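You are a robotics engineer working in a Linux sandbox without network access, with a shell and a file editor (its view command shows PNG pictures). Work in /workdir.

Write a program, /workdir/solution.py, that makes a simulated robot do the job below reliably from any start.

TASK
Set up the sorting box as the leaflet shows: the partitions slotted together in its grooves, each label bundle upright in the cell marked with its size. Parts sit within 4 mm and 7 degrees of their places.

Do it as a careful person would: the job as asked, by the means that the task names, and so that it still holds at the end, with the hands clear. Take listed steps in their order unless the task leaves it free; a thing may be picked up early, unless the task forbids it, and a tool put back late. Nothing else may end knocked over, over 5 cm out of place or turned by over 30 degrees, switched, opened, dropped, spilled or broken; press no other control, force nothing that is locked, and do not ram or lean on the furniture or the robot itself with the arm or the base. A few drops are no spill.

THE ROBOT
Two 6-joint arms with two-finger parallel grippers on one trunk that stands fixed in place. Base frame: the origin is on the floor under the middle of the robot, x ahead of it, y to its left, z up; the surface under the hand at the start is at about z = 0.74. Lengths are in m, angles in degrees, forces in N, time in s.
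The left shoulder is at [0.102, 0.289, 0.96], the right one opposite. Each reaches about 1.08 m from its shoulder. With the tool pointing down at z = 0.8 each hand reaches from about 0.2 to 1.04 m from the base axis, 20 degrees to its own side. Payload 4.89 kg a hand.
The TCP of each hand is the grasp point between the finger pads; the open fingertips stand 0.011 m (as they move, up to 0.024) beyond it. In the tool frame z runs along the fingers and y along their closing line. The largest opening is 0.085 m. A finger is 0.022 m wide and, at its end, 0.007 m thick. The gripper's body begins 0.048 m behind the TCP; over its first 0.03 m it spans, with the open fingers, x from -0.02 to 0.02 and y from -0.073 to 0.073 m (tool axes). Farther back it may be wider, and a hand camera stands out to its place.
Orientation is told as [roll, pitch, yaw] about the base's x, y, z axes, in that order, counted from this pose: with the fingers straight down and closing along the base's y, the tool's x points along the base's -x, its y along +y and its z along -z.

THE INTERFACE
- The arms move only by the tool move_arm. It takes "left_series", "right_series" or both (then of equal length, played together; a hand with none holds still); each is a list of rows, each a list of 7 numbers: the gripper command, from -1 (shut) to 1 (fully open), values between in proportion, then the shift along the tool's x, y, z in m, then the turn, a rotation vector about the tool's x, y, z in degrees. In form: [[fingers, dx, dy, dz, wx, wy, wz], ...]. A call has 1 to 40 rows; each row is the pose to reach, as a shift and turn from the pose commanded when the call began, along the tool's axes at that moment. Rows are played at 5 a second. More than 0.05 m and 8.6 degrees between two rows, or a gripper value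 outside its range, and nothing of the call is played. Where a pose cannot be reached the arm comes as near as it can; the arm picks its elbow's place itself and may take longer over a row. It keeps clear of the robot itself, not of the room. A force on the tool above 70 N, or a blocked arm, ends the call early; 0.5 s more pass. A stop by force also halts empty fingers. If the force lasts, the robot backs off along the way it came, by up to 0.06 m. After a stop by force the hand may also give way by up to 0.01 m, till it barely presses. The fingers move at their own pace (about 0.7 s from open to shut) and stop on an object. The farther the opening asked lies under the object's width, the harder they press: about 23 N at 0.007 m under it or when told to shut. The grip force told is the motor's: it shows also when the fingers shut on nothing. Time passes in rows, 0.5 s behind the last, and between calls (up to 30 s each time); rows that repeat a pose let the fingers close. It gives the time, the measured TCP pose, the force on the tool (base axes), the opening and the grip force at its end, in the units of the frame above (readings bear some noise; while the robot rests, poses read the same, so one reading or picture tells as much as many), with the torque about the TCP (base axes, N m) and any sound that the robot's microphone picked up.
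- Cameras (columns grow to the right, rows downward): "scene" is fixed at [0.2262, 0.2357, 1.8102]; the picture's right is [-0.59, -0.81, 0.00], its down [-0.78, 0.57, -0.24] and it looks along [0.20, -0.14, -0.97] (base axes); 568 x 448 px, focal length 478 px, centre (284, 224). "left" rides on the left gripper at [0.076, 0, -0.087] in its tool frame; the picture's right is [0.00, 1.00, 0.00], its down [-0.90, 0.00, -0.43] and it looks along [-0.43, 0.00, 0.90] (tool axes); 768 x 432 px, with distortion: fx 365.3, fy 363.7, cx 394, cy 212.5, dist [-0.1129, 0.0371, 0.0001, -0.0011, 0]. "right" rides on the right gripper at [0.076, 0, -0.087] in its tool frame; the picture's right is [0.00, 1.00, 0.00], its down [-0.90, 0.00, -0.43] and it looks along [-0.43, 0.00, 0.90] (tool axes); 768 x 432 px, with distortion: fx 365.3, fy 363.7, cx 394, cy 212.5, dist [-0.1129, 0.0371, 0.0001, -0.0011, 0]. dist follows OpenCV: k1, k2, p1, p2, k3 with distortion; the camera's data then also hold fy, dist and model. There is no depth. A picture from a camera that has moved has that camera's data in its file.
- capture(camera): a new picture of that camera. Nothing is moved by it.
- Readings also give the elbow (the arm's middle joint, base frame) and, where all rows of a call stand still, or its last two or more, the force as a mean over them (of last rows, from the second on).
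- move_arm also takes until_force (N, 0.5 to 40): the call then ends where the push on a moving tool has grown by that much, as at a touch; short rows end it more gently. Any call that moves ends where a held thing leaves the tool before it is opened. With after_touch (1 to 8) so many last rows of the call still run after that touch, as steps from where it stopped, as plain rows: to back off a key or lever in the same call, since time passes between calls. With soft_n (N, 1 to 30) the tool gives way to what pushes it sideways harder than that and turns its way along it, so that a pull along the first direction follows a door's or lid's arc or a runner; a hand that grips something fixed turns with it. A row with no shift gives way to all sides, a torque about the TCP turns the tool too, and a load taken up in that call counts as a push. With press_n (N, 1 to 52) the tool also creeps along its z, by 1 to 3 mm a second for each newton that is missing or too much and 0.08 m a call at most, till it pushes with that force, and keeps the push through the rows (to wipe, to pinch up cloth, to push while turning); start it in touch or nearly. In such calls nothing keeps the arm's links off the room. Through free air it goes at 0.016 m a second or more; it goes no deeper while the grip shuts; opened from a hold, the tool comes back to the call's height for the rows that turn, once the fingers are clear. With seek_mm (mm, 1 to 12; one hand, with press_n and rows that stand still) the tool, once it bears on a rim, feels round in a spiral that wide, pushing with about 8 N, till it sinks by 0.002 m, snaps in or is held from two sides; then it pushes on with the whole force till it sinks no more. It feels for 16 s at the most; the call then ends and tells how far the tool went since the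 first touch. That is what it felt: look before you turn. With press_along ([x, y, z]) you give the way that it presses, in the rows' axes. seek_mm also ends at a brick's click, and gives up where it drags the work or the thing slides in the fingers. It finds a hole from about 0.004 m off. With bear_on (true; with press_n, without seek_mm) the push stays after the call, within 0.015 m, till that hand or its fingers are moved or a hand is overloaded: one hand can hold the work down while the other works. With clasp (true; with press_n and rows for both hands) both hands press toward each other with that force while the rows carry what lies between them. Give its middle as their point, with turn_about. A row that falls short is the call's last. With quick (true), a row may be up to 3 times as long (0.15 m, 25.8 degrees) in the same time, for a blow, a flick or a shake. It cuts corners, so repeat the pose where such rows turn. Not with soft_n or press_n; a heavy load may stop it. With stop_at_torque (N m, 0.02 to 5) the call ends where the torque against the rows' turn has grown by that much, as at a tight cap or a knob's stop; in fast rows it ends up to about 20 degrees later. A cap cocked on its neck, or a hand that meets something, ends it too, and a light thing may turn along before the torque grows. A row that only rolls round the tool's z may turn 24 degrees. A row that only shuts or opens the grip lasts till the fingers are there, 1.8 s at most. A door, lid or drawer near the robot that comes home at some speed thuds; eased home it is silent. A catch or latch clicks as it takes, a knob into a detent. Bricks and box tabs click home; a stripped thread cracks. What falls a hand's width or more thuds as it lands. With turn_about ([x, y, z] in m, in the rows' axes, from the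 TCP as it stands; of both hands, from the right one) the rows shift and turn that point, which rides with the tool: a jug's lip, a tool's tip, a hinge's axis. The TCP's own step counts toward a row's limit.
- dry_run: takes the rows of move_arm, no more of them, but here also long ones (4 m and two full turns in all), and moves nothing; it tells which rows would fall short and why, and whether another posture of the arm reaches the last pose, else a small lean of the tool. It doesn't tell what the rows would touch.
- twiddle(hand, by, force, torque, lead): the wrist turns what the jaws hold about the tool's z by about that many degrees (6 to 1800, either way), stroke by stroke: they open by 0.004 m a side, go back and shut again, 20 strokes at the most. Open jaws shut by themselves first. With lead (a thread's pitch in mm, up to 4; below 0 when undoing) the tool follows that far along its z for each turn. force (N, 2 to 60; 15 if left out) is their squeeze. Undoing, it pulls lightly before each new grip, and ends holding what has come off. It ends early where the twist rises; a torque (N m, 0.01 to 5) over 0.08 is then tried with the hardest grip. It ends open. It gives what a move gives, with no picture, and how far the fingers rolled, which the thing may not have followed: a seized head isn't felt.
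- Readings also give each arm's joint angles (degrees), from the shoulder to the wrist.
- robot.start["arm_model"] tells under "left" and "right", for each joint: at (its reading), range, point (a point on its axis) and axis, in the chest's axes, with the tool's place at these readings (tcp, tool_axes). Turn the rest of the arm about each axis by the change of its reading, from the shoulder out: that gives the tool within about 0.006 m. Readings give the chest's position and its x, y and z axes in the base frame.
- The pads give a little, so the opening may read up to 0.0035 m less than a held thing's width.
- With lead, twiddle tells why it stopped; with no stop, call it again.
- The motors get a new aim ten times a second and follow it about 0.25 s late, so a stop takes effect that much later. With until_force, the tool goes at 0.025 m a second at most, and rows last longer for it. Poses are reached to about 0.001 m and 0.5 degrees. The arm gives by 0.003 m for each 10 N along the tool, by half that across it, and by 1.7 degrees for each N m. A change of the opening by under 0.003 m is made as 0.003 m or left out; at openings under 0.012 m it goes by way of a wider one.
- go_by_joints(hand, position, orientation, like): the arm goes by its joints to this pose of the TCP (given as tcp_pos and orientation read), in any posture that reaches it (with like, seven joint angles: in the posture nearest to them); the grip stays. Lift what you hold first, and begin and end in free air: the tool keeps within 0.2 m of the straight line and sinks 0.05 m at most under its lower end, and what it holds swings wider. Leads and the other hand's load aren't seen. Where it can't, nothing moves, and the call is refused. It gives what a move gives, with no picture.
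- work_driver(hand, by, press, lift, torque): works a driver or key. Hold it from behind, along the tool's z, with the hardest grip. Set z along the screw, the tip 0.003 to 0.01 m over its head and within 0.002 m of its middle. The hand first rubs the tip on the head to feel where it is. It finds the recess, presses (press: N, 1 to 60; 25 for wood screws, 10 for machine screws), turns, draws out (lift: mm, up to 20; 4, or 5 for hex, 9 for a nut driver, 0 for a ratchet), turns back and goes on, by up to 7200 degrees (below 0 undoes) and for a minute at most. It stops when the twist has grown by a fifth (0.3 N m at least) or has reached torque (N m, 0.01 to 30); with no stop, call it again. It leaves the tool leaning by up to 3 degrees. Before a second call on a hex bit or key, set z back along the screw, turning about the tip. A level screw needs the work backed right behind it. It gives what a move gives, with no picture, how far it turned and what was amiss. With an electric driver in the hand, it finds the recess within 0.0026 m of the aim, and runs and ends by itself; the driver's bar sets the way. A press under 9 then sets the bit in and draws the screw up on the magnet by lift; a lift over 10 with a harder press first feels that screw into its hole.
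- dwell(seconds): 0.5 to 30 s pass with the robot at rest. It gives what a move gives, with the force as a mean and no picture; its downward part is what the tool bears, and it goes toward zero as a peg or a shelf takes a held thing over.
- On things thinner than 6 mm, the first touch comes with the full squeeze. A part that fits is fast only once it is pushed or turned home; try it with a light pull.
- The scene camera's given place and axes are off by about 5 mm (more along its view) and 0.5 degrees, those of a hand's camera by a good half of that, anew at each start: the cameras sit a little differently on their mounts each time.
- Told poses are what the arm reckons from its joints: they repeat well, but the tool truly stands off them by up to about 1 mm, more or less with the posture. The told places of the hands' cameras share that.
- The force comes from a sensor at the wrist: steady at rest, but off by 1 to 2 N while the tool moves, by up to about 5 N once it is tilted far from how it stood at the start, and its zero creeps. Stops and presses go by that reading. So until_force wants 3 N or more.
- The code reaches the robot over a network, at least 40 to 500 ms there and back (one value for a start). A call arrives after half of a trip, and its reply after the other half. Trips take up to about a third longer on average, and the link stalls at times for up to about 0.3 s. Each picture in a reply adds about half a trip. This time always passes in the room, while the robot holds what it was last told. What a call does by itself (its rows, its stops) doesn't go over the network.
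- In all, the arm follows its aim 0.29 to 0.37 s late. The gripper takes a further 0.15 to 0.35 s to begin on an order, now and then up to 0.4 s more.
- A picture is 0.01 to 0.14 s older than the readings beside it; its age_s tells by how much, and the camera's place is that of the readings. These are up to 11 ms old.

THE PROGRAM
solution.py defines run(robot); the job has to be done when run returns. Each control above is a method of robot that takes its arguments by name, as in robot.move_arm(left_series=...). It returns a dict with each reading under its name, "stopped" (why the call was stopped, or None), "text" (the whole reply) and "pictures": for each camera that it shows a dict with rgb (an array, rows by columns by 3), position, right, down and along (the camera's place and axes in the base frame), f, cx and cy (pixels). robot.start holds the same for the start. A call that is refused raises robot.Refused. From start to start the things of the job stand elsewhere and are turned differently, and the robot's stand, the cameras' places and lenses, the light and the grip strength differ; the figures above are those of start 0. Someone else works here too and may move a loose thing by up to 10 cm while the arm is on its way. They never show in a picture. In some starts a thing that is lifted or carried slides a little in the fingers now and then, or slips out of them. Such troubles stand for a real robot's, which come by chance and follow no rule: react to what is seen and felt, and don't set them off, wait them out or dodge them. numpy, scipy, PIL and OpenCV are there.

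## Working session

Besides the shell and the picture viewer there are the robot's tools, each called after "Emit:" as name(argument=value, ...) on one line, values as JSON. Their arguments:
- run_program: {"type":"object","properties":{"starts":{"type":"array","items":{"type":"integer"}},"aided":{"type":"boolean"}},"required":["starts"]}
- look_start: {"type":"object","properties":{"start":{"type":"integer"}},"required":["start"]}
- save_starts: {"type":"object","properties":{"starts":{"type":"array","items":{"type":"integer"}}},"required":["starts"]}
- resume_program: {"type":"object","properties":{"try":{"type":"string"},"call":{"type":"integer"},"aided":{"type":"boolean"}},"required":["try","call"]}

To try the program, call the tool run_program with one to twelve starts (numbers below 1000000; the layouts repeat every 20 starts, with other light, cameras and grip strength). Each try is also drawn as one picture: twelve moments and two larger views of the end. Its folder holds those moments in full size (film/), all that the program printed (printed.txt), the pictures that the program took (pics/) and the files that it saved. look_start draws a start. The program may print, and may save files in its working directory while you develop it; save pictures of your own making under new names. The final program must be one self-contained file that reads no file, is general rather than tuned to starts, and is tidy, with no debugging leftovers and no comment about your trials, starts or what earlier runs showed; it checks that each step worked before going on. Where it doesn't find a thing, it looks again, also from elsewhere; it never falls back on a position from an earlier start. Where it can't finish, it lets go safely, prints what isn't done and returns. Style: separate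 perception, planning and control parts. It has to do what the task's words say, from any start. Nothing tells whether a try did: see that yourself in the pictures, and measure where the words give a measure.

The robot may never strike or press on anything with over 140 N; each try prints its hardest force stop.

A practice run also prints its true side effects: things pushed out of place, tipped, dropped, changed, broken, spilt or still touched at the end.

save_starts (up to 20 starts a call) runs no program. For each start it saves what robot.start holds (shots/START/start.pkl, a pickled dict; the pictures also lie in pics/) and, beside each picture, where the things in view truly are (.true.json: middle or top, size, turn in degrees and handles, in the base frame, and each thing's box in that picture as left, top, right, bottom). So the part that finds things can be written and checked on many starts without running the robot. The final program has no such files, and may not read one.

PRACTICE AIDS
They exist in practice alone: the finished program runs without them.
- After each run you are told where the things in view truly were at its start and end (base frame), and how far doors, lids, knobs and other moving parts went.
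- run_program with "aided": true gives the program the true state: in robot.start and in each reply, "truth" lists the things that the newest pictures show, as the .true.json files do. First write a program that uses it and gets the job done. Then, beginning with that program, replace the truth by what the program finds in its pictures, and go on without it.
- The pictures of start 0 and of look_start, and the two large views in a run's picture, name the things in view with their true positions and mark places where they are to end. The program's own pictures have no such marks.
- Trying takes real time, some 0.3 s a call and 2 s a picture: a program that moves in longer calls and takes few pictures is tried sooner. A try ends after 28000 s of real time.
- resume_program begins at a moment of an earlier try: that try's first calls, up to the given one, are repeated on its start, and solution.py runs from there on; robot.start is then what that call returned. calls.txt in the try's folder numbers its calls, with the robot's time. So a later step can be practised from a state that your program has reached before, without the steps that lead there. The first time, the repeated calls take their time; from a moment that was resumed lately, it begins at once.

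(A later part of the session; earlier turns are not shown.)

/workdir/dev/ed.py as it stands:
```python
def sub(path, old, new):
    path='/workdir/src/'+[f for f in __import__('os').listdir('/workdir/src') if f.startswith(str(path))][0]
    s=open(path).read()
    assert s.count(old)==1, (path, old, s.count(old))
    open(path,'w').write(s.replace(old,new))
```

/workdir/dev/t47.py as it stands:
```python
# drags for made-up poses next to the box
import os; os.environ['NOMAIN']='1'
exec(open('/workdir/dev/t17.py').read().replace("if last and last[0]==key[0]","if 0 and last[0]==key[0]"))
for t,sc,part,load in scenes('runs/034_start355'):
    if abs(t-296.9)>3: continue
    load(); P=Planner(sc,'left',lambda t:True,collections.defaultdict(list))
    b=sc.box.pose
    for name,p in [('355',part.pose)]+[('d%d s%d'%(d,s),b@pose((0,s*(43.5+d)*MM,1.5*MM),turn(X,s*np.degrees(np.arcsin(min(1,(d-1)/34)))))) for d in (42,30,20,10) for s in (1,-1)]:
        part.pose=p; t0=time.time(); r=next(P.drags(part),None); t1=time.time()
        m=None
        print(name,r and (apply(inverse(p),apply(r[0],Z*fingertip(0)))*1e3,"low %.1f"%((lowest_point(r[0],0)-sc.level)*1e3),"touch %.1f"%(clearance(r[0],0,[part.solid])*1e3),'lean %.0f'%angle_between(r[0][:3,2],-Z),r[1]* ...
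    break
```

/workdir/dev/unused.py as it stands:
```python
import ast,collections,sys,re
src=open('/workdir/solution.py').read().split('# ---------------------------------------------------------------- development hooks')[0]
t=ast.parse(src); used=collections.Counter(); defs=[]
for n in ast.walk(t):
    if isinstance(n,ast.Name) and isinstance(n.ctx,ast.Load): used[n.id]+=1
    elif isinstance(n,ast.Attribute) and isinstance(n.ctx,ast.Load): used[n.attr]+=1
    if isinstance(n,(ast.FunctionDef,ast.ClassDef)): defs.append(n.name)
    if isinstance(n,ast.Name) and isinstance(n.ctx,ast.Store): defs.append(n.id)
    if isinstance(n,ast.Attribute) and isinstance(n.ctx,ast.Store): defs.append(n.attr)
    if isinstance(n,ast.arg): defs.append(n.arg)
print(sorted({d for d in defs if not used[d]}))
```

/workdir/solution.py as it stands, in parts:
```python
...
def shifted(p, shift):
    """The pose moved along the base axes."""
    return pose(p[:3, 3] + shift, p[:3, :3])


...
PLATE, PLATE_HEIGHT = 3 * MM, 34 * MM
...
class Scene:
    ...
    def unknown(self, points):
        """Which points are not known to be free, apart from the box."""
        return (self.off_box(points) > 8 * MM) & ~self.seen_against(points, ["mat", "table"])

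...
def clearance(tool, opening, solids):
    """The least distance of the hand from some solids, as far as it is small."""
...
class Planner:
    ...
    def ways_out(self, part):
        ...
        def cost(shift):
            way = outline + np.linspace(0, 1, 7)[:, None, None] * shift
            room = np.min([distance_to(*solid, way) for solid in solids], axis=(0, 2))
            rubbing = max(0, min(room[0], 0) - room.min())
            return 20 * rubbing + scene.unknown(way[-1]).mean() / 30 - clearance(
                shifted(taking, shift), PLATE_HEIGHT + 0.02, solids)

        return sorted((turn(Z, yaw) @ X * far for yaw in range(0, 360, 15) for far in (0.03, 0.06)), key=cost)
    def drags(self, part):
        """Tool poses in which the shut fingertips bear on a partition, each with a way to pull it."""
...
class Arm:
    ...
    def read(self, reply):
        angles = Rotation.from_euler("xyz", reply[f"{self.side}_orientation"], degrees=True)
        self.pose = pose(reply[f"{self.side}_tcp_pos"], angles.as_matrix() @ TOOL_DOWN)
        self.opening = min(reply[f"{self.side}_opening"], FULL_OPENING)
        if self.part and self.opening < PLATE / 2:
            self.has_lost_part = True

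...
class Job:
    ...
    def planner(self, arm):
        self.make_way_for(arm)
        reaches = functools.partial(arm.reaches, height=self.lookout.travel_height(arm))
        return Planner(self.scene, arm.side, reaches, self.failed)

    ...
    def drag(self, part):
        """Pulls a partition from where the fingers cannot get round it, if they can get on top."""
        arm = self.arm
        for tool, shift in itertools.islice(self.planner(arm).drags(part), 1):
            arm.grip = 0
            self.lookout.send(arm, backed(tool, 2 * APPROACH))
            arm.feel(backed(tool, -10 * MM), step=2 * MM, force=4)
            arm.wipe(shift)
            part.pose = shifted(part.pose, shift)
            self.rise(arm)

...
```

Emit:
run_program(starts=[357,410,413,404,406,417,412,400])

```text
start 357: the program ran to its end; ended at 1011 s after 459 calls; force stops 0; side effects: none; picture: runs/037_start357/film.png
truly, at the start (base frame, m): long partition middle [0.555, 0.168, 0.766], turned -90.0 degrees; cross partition middle [0.48, 0.168, 0.77], turned -90.0 degrees; cross partition middle [0.405, 0.168, 0.77], turned -90.0 degrees; label bundle middle [0.484, -0.204, 0.773], turned -19.0 degrees; label bundle middle [0.424, -0.206, 0.773], turned -110.0 degrees; label bundle middle [0.593, 0.029, 0.773], turned 59.0 degrees; label bundle middle [0.353, 0.069, 0.773], turned 148.0 degrees; label bundle middle [0.298, -0.188, 0.755], turned 117.0 degrees; label bundle middle [0.449, -0.144, 0.773], turned 31.0 degrees; red t-shirt middle [0.635, -0.378, 0.767], its own corners (two of the hem, then the upper outer ends) [[0.724, -0.358, 0.746], [0.654, -0.299, 0.759], [0.58, -0.29, 0.755], [0.67, -0.479, 0.745]], the middle of its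 top edge [0.528, -0.345, 0.758], 24% lying open; shirt tray middle [0.52, -0.385, 0.76], turned -90.0 degrees; folded teal t-shirt middle [0.485, 0.386, 0.77], turned -89.0 degrees; yellow t-shirt middle [0.41, -0.377, 0.766], its own corners (two of the hem, then the upper outer ends) [[0.466, -0.332, 0.76], [0.463, -0.364, 0.745], [0.407, -0.349, 0.745], [0.464, -0.481, 0.745]], the middle of its top edge [0.376, -0.393, 0.748], 23% lying open; folded teal t-shirt middle [0.491, 0.391, 0.75], turned -91.0 degrees; sorting box middle [0.48, 0.005, 0.772], turned -90.0 degrees; sorting board middle [0.475, 0.01, 0.749], turned -90.0 degrees
truly, at the end (base frame, m): long partition middle [0.479, 0.006, 0.778], turned -90.0 degrees; cross partition middle [0.479, -0.019, 0.782], turned 0.0 degrees; cross partition middle [0.479, 0.03, 0.782], turned 0.0 degrees; label bundle middle [0.497, 0.053, 0.785], turned -90.0 degrees; label bundle middle [0.497, 0.005, 0.785], turned -90.0 degrees; label bundle middle [0.497, -0.043, 0.785], turned -90.0 degrees; label bundle middle [0.462, 0.054, 0.785], turned -88.0 degrees; label bundle middle [0.462, 0.006, 0.785], turned -91.0 degrees; label bundle middle [0.462, -0.043, 0.785], turned -91.0 degrees
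Trying again: the fingers have missed the bundle XXL.
All parts are in their places.
calls 459 pics 136 cpu 111

start 410: the program ran to its end; ended at 648 s after 314 calls; force stops 0; side effects: none; picture: runs/037_start410/film.png
truly, at the start (base frame, m): long partition middle [0.505, 0.118, 0.766], turned -90.0 degrees; cross partition middle [0.43, 0.118, 0.77], turned -90.0 degrees; cross partition middle [0.355, 0.118, 0.77], turned -90.0 degrees; label bundle middle [0.532, -0.195, 0.773], turned -148.0 degrees; label bundle middle [0.386, -0.25, 0.773], turned -97.0 degrees; label bundle middle [0.305, -0.227, 0.773], turned 127.0 degrees; label bundle middle [0.276, -0.137, 0.771], turned -142.0 degrees; label bundle middle [0.411, -0.174, 0.773], turned 176.0 degrees; label bundle middle [0.512, -0.076, 0.773], turned -171.0 degrees; red t-shirt middle [0.586, -0.427, 0.767], its own corners (two of the hem, then the upper outer ends) [[0.675, -0.408, 0.746], [0.604, -0.349, 0.759], [0.53, -0.34, 0.755], [0.621, -0.529, 0.745]], the middle of its top edge [0.478, -0.395, 0.758], 24% lying open; sorting box leaflet middle [0.727, -0.067, 0.873], turned -96.0 degrees; folded teal t-shirt middle [0.435, 0.336, 0.77], turned -89.0 degrees; folded teal t-shirt middle [0.441, 0.342, 0.75], turned -91.0 degrees; shirt tray middle [0.47, -0.435, 0.76], turned -90.0 degrees; sorting box middle [0.43, -0.045, 0.772], turned -90.0 degrees; sorting board middle [0.425, -0.04, 0.749], turned -90.0 degrees
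truly, at the end (base frame, m): long partition middle [0.428, -0.044, 0.778], turned -90.0 degrees; cross partition middle [0.429, -0.067, 0.782], turned 0.0 degrees; cross partition middle [0.429, -0.02, 0.782], turned 0.0 degrees; label bundle middle [0.447, 0.004, 0.785], turned -90.0 degrees; label bundle middle [0.446, -0.044, 0.785], turned -90.0 degrees; label bundle middle [0.447, -0.091, 0.785], turned -90.0 degrees; label bundle middle [0.41, 0.004, 0.785], turned -90.0 degrees; label bundle middle [0.411, -0.044, 0.785], turned -90.0 degrees; label bundle middle [0.41, -0.091, 0.785], turned -90.0 degrees
All parts are in their places.
calls 314 pics 94 cpu 51

start 413: the program ran to its end; ended at 782 s after 353 calls; force stops 0; side effects: none; picture: runs/037_start413/film.png
truly, at the start (base frame, m): long partition middle [0.555, 0.168, 0.766], turned -90.0 degrees; cross partition middle [0.48, 0.168, 0.77], turned -90.0 degrees; cross partition middle [0.405, 0.168, 0.77], turned -90.0 degrees; label bundle middle [0.407, -0.222, 0.773], turned -43.0 degrees; label bundle middle [0.587, -0.047, 0.773], turned 31.0 degrees; label bundle middle [0.576, -0.119, 0.773], turned -93.0 degrees; label bundle middle [0.347, -0.115, 0.773], turned -112.0 degrees; label bundle middle [0.497, -0.175, 0.773], turned -50.0 degrees; label bundle middle [0.324, 0.05, 0.77], turned -52.0 degrees; folded teal t-shirt middle [0.485, 0.386, 0.77], turned -89.0 degrees; sorting box leaflet middle [0.741, 0.054, 0.873], turned -89.0 degrees; folded teal t-shirt middle [0.491, 0.391, 0.75], turned -91.0 degrees; red t-shirt middle [0.635, -0.378, 0.767], its own corners (two of the hem, then the upper outer ends) [[0.724, -0.358, 0.746], [0.654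, -0.299, 0.759], [0.58, -0.29, 0.755], [0.67, -0.479, 0.745]], the middle of its top edge [0.528, -0.345, 0.758], 24% lying open; sorting box middle [0.48, 0.005, 0.772], turned -90.0 degrees; sorting board middle [0.475, 0.01, 0.749], turned -90.0 degrees; shirt tray middle [0.52, -0.385, 0.76], turned -90.0 degrees
truly, at the end (base frame, m): long partition middle [0.476, 0.007, 0.778], turned -89.0 degrees; cross partition middle [0.476, -0.017, 0.782], turned 0.0 degrees; cross partition middle [0.476, 0.031, 0.782], turned 1.0 degrees; label bundle middle [0.494, 0.055, 0.785], turned -90.0 degrees; label bundle middle [0.495, 0.007, 0.785], turned -89.0 degrees; label bundle middle [0.495, -0.041, 0.785], turned -89.0 degrees; label bundle middle [0.458, 0.054, 0.785], turned -89.0 degrees; label bundle middle [0.459, 0.006, 0.785], turned -89.0 degrees; label bundle middle [0.459, -0.041, 0.785], turned -89.0 degrees
Trying again: the fingers have missed the bundle L.
All parts are in their places.
calls 353 pics 108 cpu 61

start 404: the program ran to its end; ended at 1088 s after 421 calls; force stops 0; side effects: none; picture: runs/037_start404/film.png
truly, at the start (base frame, m): long partition middle [0.505, 0.168, 0.766], turned -90.0 degrees; cross partition middle [0.43, 0.168, 0.77], turned -90.0 degrees; cross partition middle [0.355, 0.168, 0.77], turned -90.0 degrees; label bundle middle [0.545, 0.032, 0.773], turned 156.0 degrees; label bundle middle [0.558, -0.157, 0.773], turned 108.0 degrees; label bundle middle [0.502, -0.223, 0.773], turned 72.0 degrees; label bundle middle [0.416, -0.124, 0.773], turned 89.0 degrees; label bundle middle [0.234, -0.21, 0.755], turned -69.0 degrees; label bundle middle [0.316, -0.003, 0.773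], turned 59.0 degrees; red t-shirt middle [0.585, -0.378, 0.767], its own corners (two of the hem, then the upper outer ends) [[0.674, -0.358, 0.746], [0.604, -0.299, 0.759], [0.53, -0.29, 0.755], [0.62, -0.479, 0.745]], the middle of its top edge [0.478, -0.345, 0.758], 24% lying open; sorting box leaflet middle [0.711, 0.041, 0.873], turned -94.0 degrees; folded teal t-shirt middle [0.435, 0.386, 0.77], turned -89.0 degrees; folded teal t-shirt middle [0.441, 0.391, 0.75], turned -91.0 degrees; shirt tray middle [0.47, -0.385, 0.76], turned -90.0 degrees; sorting box middle [0.43, 0.005, 0.772], turned -90.0 degrees; yellow t-shirt middle [0.36, -0.377, 0.766], its own corners (two of the hem, then the upper outer ends) [[0.416, -0.332, 0.76], [0.413, -0.364, 0.745], [0.357, -0.349, 0.745], [0.414, -0.481, 0.745]], the middle of its top edge [0.326, -0.393, 0.748], 23% lying open
truly, at the end (base frame, m): long partition middle [0.43, 0.005, 0.778], turned -90.0 degrees; cross partition middle [0.429, -0.019, 0.782], turned 0.0 degrees; cross partition middle [0.43, 0.029, 0.782], turned 0.0 degrees; label bundle middle [0.448, 0.052, 0.785], turned -90.0 degrees; label bundle middle [0.447, 0.004, 0.785], turned -90.0 degrees; label bundle middle [0.447, -0.044, 0.785], turned -90.0 degrees; label bundle middle [0.412, 0.053, 0.785], turned -90.0 degrees; label bundle middle [0.412, 0.005, 0.785], turned -90.0 degrees; label bundle middle [0.411, -0.044, 0.785], turned -90.0 degrees
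Trying again: the left cross partition has slipped from the grasp.
All parts are in their places.
calls 421 pics 114 cpu 88

start 406: the program ran to its end; ended at 627 s after 317 calls; force stops 0; side effects: none; picture: runs/037_start406/film.png
truly, at the start (base frame, m): long partition middle [0.555, 0.168, 0.766], turned -90.0 degrees; cross partition middle [0.48, 0.168, 0.77], turned -90.0 degrees; cross partition middle [0.405, 0.168, 0.77], turned -90.0 degrees; label bundle middle [0.321, -0.032, 0.77], turned -48.0 degrees; label bundle middle [0.349, -0.16, 0.773], turned 116.0 degrees; label bundle middle [0.595, -0.018, 0.773], turned 98.0 degrees; label bundle middle [0.465, -0.104, 0.773], turned -175.0 degrees; label bundle middle [0.597, 0.118, 0.773], turned 174.0 degrees; label bundle middle [0.569, -0.175, 0.773], turned -1.0 degrees; folded teal t-shirt middle [0.485, 0.386, 0.77], turned -89.0 degrees; folded teal t-shirt middle [0.491, 0.391, 0.75], turned -91.0 degrees; yellow t-shirt middle [0.41, -0.377, 0.766], its own corners (two of the hem, then the upper outer ends) [[0.466, -0.332, 0.76], [0.463, -0.364, 0.745], [0.407, -0.349, 0.745], [0.464, -0.481, 0.745]], the middle of its top edge [0.376, -0.393, 0.748], 23% lying open; red t-shirt middle [0.635, -0.378, 0.767], its own corners (two of the hem, then the upper outer ends) [[0.724, -0.358, 0.746], [0.654, -0.299, 0.759], [0.58, -0.29, 0.755], [0.67, -0.479, 0.745]], the middle of its top edge [0.528, -0.345, 0.758], 24% lying open; shirt tray middle [0.52, -0.385, 0.76], turned -90.0 degrees; sorting box middle [0.48, 0.005, 0.772], turned -90.0 degrees; sorting board middle [0.475, 0.01, 0.749], turned -90.0 degrees
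truly, at the end (base frame, m): long partition middle [0.479, 0.005, 0.778], turned -91.0 degrees; cross partition middle [0.479, -0.019, 0.782], turned -1.0 degrees; cross partition middle [0.479, 0.029, 0.782], turned -1.0 degrees; label bundle middle [0.498, 0.052, 0.785], turned -91.0 degrees; label bundle middle [0.497, 0.003, 0.785], turned -90.0 degrees; label bundle middle [0.497, -0.044, 0.785], turned -91.0 degrees; label bundle middle [0.461, 0.053, 0.785], turned -91.0 degrees; label bundle middle [0.461, 0.005, 0.785], turned -91.0 degrees; label bundle middle [0.461, -0.043, 0.785], turned -93.0 degrees
All parts are in their places.
calls 317 pics 94 cpu 52

start 417: the program ran to its end; ended at 862 s after 385 calls; force stops 0; side effects: none; picture: runs/037_start417/film.png
truly, at the start (base frame, m): long partition middle [0.555, 0.168, 0.766], turned -90.0 degrees; cross partition middle [0.48, 0.168, 0.77], turned -90.0 degrees; cross partition middle [0.405, 0.168, 0.77], turned -90.0 degrees; label bundle middle [0.484, -0.204, 0.773], turned -19.0 degrees; label bundle middle [0.424, -0.206, 0.773], turned -110.0 degrees; label bundle middle [0.593, 0.029, 0.773], turned 59.0 degrees; label bundle middle [0.353, 0.069, 0.773], turned 148.0 degrees; label bundle middle [0.298, -0.188, 0.755], turned 117.0 degrees; label bundle middle [0.449, -0.144, 0.773], turned 31.0 degrees; red t-shirt middle [0.636, -0.377, 0.767], its own corners (two of the hem, then the upper outer ends) [[0.725, -0.358, 0.746], [0.654, -0.299, 0.759], [0.58, -0.29, 0.755], [0.671, -0.479, 0.745]], the middle of its top edge [0.528, -0.345, 0.758], 24% lying open; sorting box leaflet middle [0.771, 0.013, 0.873], turned -102.0 degrees; folded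 teal t-shirt middle [0.485, 0.386, 0.77], turned -89.0 degrees; shirt tray middle [0.52, -0.385, 0.76], turned -90.0 degrees; folded teal t-shirt middle [0.491, 0.392, 0.75], turned -91.0 degrees; yellow t-shirt middle [0.41, -0.377, 0.766], its own corners (two of the hem, then the upper outer ends) [[0.466, -0.332, 0.76], [0.464, -0.364, 0.745], [0.407, -0.349, 0.745], [0.464, -0.481, 0.745]], the middle of its top edge [0.376, -0.393, 0.748], 23% lying open; sorting box middle [0.48, 0.005, 0.772], turned -90.0 degrees
truly, at the end (base frame, m): long partition middle [0.479, 0.006, 0.778], turned -90.0 degrees; cross partition middle [0.479, -0.018, 0.782], turned 0.0 degrees; cross partition middle [0.479, 0.03, 0.782], turned 0.0 degrees; label bundle middle [0.498, 0.053, 0.785], turned -90.0 degrees; label bundle middle [0.498, 0.005, 0.785], turned -90.0 degrees; label bundle middle [0.498, -0.043, 0.785], turned -90.0 degrees; label bundle middle [0.461, 0.054, 0.785], turned -90.0 degrees; label bundle middle [0.462, 0.006, 0.785], turned -90.0 degrees; label bundle middle [0.462, -0.042, 0.785], turned -90.0 degrees
Trying again: the fingers have missed the bundle M.
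All parts are in their places.
calls 385 pics 106 cpu 64

start 412: the program ran to its end; ended at 760 s after 356 calls; force stops 0; side effects: none; picture: runs/037_start412/film.png
truly, at the start (base frame, m): long partition middle [0.555, 0.118, 0.766], turned -90.0 degrees; cross partition middle [0.48, 0.118, 0.77], turned -90.0 degrees; cross partition middle [0.405, 0.118, 0.77], turned -90.0 degrees; label bundle middle [0.387, -0.273, 0.773], turned 118.0 degrees; label bundle middle [0.461, -0.232, 0.773], turned -16.0 degrees; label bundle middle [0.612, -0.081, 0.773], turned -78.0 degrees; label bundle middle [0.344, -0.191, 0.773], turned -177.0 degrees; label bundle middle [0.388, -0.069, 0.773], turned -163.0 degrees; label bundle middle [0.542, -0.234, 0.773], turned -90.0 degrees; red t-shirt middle [0.635, -0.428, 0.767], its own corners (two of the hem, then the upper outer ends) [[0.724, -0.408, 0.746], [0.654, -0.349, 0.759], [0.58, -0.34, 0.755], [0.67, -0.529, 0.745]], the middle of its top edge [0.528, -0.395, 0.758], 24% lying open; shirt tray middle [0.52, -0.435, 0.76], turned -90.0 degrees; yellow t-shirt middle [0.41, -0.427, 0.766], its own corners (two of the hem, then the upper outer ends) [[0.466, -0.382, 0.76], [0.463, -0.414, 0.745], [0.407, -0.399, 0.745], [0.464, -0.531, 0.745]], the middle of its top edge [0.376, -0.443, 0.748], 23% lying open; folded teal t-shirt middle [0.485, 0.336, 0.77], turned -89.0 degrees; folded teal t-shirt middle [0.491, 0.341, 0.75], turned -91.0 degrees; sorting box leaflet middle [0.792, -0.045, 0.873], turned -98.0 degrees; sorting box middle [0.48, -0.045, 0.772], turned -90.0 degrees
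truly, at the end (base frame, m): long partition middle [0.478, -0.043, 0.778], turned -90.0 degrees; cross partition middle [0.479, -0.067, 0.782], turned 0.0 degrees; cross partition middle [0.478, -0.019, 0.782], turned 1.0 degrees; label bundle middle [0.496, 0.005, 0.785], turned -90.0 degrees; label bundle middle [0.496, -0.043, 0.785], turned -90.0 degrees; label bundle middle [0.496, -0.092, 0.785], turned -90.0 degrees; label bundle middle [0.46, 0.007, 0.785], turned -90.0 degrees; label bundle middle [0.46, -0.043, 0.785], turned -90.0 degrees; label bundle middle [0.46, -0.091, 0.785], turned -90.0 degrees
Trying again: the fingers have missed the bundle XXL.
All parts are in their places.
calls 356 pics 108 cpu 65

start 400: the program ran to its end; ended at 720 s after 314 calls; force stops 0; side effects: none; picture: runs/037_start400/film.png
truly, at the start (base frame, m): long partition middle [0.505, 0.218, 0.766], turned -90.0 degrees; cross partition middle [0.43, 0.218, 0.77], turned -90.0 degrees; cross partition middle [0.355, 0.218, 0.77], turned -90.0 degrees; label bundle middle [0.554, 0.111, 0.773], turned -98.0 degrees; label bundle middle [0.53, 0.01, 0.773], turned -154.0 degrees; label bundle middle [0.534, -0.173, 0.773], turned -54.0 degrees; label bundle middle [0.322, 0.141, 0.773], turned 175.0 degrees; label bundle middle [0.273, -0.003, 0.77], turned -35.0 degrees; label bundle middle [0.319, -0.153, 0.773], turned 45.0 degrees; folded teal t-shirt middle [0.435, 0.436, 0.77], turned -89.0 degrees; folded teal t-shirt middle [0.441, 0.442, 0.75], turned -91.0 degrees; sorting box leaflet middle [0.733, 0.048, 0.873], turned -100.0 degrees; sorting box middle [0.43, 0.055, 0.772], turned -90.0 degrees; red t-shirt middle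 [0.585, -0.327, 0.767], its own corners (two of the hem, then the upper outer ends) [[0.675, -0.308, 0.746], [0.604, -0.249, 0.759], [0.53, -0.24, 0.755], [0.621, -0.429, 0.745]], the middle of its top edge [0.478, -0.295, 0.758], 24% lying open; sorting board middle [0.425, 0.06, 0.749], turned -90.0 degrees; shirt tray middle [0.47, -0.335, 0.76], turned -90.0 degrees
truly, at the end (base frame, m): long partition middle [0.429, 0.056, 0.778], turned -90.0 degrees; cross partition middle [0.429, 0.032, 0.782], turned 0.0 degrees; cross partition middle [0.429, 0.08, 0.782], turned 0.0 degrees; label bundle middle [0.447, 0.104, 0.785], turned -90.0 degrees; label bundle middle [0.447, 0.056, 0.785], turned -90.0 degrees; label bundle middle [0.447, 0.008, 0.785], turned -90.0 degrees; label bundle middle [0.411, 0.103, 0.785], turned -89.0 degrees; label bundle middle [0.411, 0.056, 0.785], turned -91.0 degrees; label bundle middle [0.411, 0.009, 0.785], turned -89.0 degrees
All parts are in their places.
calls 314 pics 94 cpu 51
```

```bash
cd /workdir; ls runs | tail -9; diff -r src tmp/src_v17 && echo same_as_v17; cat dev/build.sh; tail -2 solution.py | cut -c1-80
```

```text
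035_start370
037_start357
037_start400
037_start404
037_start406
037_start410
037_start412
037_start413
037_start417
same_as_v17
#!/bin/bash
# build.sh [final | "python dict of sabotage settings"]
cd /workdir; cat src/[0-9]*.py > solution.py
if [ "$1" != final ]; then cat dev/debug.py >> solution.py; [ -n "$1" ] && echo "_SAB.update($1)" >> solution.py; fi
python -c "import ast;ast.parse(open('solution.py').read())"
    _pickle.dump(robot.caps, open("caps.pkl", "wb")); _pickle.dump(_CALLS, open(
    print("calls", robot.n, "pics", len(robot.caps), "cpu %.0f" % (_time.process
```

```bash
cd /workdir && cat runs/034_start361/printed.txt; grep -E "MISHAP|> (pick|drag|hand|set_down)|plan|stopped|follow box" runs/034_start361/log.txt | sed -E 's/ +/ /g' | cut -c1-190 | sed -n 1,90p
```

```text
SABOTAGE long partition lift 0.84
Trying again: the long partition has slipped from the grasp.
Trying again: the fingers have missed the long partition.
Trying again: the fingers have missed the long partition.
Trying again: the fingers have missed the long partition.
SABOTAGE left cross partition carry 0.3
Trying again: the left cross partition has slipped from the grasp.
Trying again: the fingers have missed the left cross partition.
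SABOTAGE right cross partition lift 0.73
Trying again: the right cross partition has slipped from the grasp.
Giving up: test ends.
Not in place: bundle S, bundle M, bundle L, bundle XL, bundle XXL, bundle XXXL
calls 433 pics 110 cpu 217
 7.7 follow box q1.04 [0.1 0.1 0. ] [ 0. -0. -0.]
 81.4 follow box q1.08 [-0.1 0.3 0. ] [-0. -0. -0.]
 97.6 plan left long partition ('grasp', '[ 0. 0. 44.4] [180. 0. 0.]', 3, 23, 'cost 3.8', False)
 97.6 > pick left long partition
 117.3 MISHAP the long partition has slipped from the grasp
 139.1 follow box q0.78 [ 0.3 -0.5 0. ] [-0. 0. 0.]
 180.8 follow box q0.82 [-0. 0.2 0. ] [-0. -0. 0.]
 180.8 plan left long partition None
 200.2 plan right long partition ('grasp', '[ 74. -16.8 15.9] [-78. 0. 0.]', 34, 54, 'cost 7.5', False)
 219.0 > pick left bundle XXXL
 232.6 > set_down left
 241.5 #88 l rows 12 feel at [ 403.9 -200.9 808.2] off [-0.1 -0.3 -7.8] [-0.2 -0.2 -0. ] op 29.9 F [0.6 0.1 1.4] j7 50 stopped in row 8 (left hand): the force on the tool changed by as much
 278.0 follow box q0.82 [ 0. -0.1 0. ] [-0. -0. 0.]
 278.0 plan left long partition None
 297.6 plan right long partition ('grasp', '[ 74. -16.8 15.9] [-78. 0. 0.]', 34, 54, 'cost 7.3', False)
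 297.6 > pick right long partition
 330.2 MISHAP the fingers have missed the long partition
 373.0 follow box q1.02 [-0.2 -0. 0. ] [ 0. -0. -0.]
 390.7 plan left long partition None
 397.6 plan right long partition ('grasp', '[-41.4 -17. 20.2] [-84. 0.6 0.7]', 34, 54, 'cost 5.6', False)
 397.6 > pick right long partition
 431.7 MISHAP the fingers have missed the long partition
 472.3 follow box q1.03 [-0. -0.1 0. ] [ 0. -0. 0.]
 490.2 plan left long partition None
 497.2 plan right long partition ('grasp', '[ 55.2 -17. 22.3] [-90. 0.7 0.7]', 34, 54, 'cost 7.6', False)
 497.2 > pick right long partition
 523.1 #188 r rows 12 feel at [472.1 181.3 776.1] off [-0.3 0.2 -1.7] [-0.1 0.2 -0. ] op 53.9 F [ 0.9 -0.2 0.1] j7 -45 stopped in row 12 (right hand): the force on the tool changed by as mu
 531.6 MISHAP the fingers have missed the long partition
 572.6 follow box q1.04 [0. 0.1 0. ] [ 0. -0. -0.]
 590.7 plan left long partition None
 597.6 plan right long partition ('grasp', '[ 69. -17. 23.] [-90. -0. -0.]', 34, 54, 'cost 5.4', False)
 597.6 > pick right long partition
 627.0 > hand_over
 681.0 follow box q0.87 [0.1 0.4 0. ] [-0. -0. -0.]
 686.2 follow box q0.87 [-0.1 0. 0. ] [-0. -0. -0.]
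 691.7 follow box q0.84 [-1.1 0.2 0. ] [-0. -0. -0.1]
 696.1 follow box q0.80 [-0.3 -0. 0. ] [-0. 0. -0.]
 710.1 follow box q0.84 [0.3 3.7 0. ] [-0. -0. 0.2]
 726.6 plan left left cross partition ('grasp', '[ 0. 0. 59.4] [180. 0. 0.]', 3, 23, 'cost 0.1', False)
 726.6 > pick left left cross partition
 744.3 MISHAP the left cross partition has slipped from the grasp
 766.0 follow box q0.93 [ 0.1 0. -0. ] [-0. -0. 0.]
 782.8 plan left left cross partition None
 789.7 plan right left cross partition ('grasp', '[38.2 0. 22.7] [-79.1 -79.1 62.4]', 74, 85, 'cost 5.4', False)
 789.7 > pick right left cross partition
 808.9 #302 r rows 5 at [414.6 91.9 775.4] off [ 0.8 0.1 -2.3] [0.1 0.1 0.1] op 0.0 F [ 0.5 -0.1 0.1] j7 14 stopped in row 5 (right hand): the held thing left the tool; the comma
 814.3 MISHAP the fingers have missed the left cross partition
 856.3 follow box q0.94 [-2.8 4.5 0. ] [-0. 0. -1.5]
 887.1 plan left left cross partition None
 893.9 plan right left cross partition ('grasp', '[39. 0. 14.5] [-68.8 -68.8 69.6]', 74, 85, 'cost 4.6', False)
 893.9 > pick right left cross partition
 923.8 > hand_over
 973.9 follow box q0.77 [-0.1 0.4 -0. ] [0. 0. 0.]
 978.5 follow box q0.73 [-0.3 -0.6 -0. ] [-0. 0. 0.2]
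 982.5 follow box q0.78 [-0. 0.1 0. ] [0. 0. 0.1]
 995.9 follow box q0.82 [-0. 0. -0.] [ 0. 0. -0.]
1012.6 plan left right cross partition ('grasp', '[ 0. 0. 59.4] [180. 0. 0.]', 3, 23, 'cost 0.2', False)
1012.6 > pick left right cross partition
1029.8 MISHAP the right cross partition has slipped from the grasp
1052.8 follow box q0.78 [ 0.2 -0. 0. ] [-0. -0. 0.]
1069.6 plan left right cross partition ('grasp', '[ 0. 0. 59.4] [180. 0. 0.]', 3, 23, 'cost 0.1', False)
1069.6 > pick left right cross partition
1096.5 follow box q0.80 [-0.4 -0.2 -0. ] [-0. 0. 0.]
1101.1 follow box q0.79 [ 0.1 -0.5 -0. ] [ 0. 0. -0.4]
1105.3 follow box q0.82 [ 0.1 -0.3 -0. ] [ 0. -0. -0.3]
1118.1 follow box q0.85 [-0.2 -0.3 -0. ] [-0. -0. 0.]
```

```bash
cd /workdir && python - <<'EOF'
exec(open('/workdir/dev/ed.py').read())
sub(60,'''        for tool, shift in itertools.islice(self.planner(arm).drags(part), 1):
''','''        tool, shift = next(self.planner(arm).drags(part), (None, None))
        if tool is not None:
''')
sub(40,'''            return 20 * rubbing + scene.unknown(way[-1]).mean() / 30 - clearance(
                shifted(taking, shift), PLATE_HEIGHT + 0.02, solids)
''','''            finger_room = clearance(shifted(taking, shift), PLATE_HEIGHT + 0.02, solids)
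            return 20 * rubbing + scene.unknown(way[-1]).mean() / 30 - finger_room
''')
EOF
dev/build.sh final && python dev/unused.py; awk 'length>110{print "long line "FNR}' solution.py; grep -nE "open\(|pickle|truth|_log|SABOTAGE|dbg|start [0-9]|TODO" solution.py; wc -l solution.py; OMP_NUM_THREADS=1 python dev/t47.py | head -3; rm -rf tmp/src_v18; cp -r src tmp/src_v18; cp solution.py tmp/final_v18.py; ls runs | grep -E "start1[1-9][0-9]$"
```

```text
['_', '__init__', 'run']
2081 solution.py
355 (array([ 0.08,  5.41, 10.68]), 'low 10.9', 'touch -0.1', 'lean 0', array([ 0., 30.,  0.])) 1.6s None
d42 s1 (array([-23.97,   1.5 ,  12.15]), 'low 3.2', 'touch -0.0', 'lean 0', array([ -0., -30.,   0.])) 3.1s None
d42 s-1 (array([ 0.03, -1.5 , 11.85]), 'low 2.8', 'touch -0.0', 'lean 0', array([-15.53,  57.96,   0.  ])) 1.2s None
```

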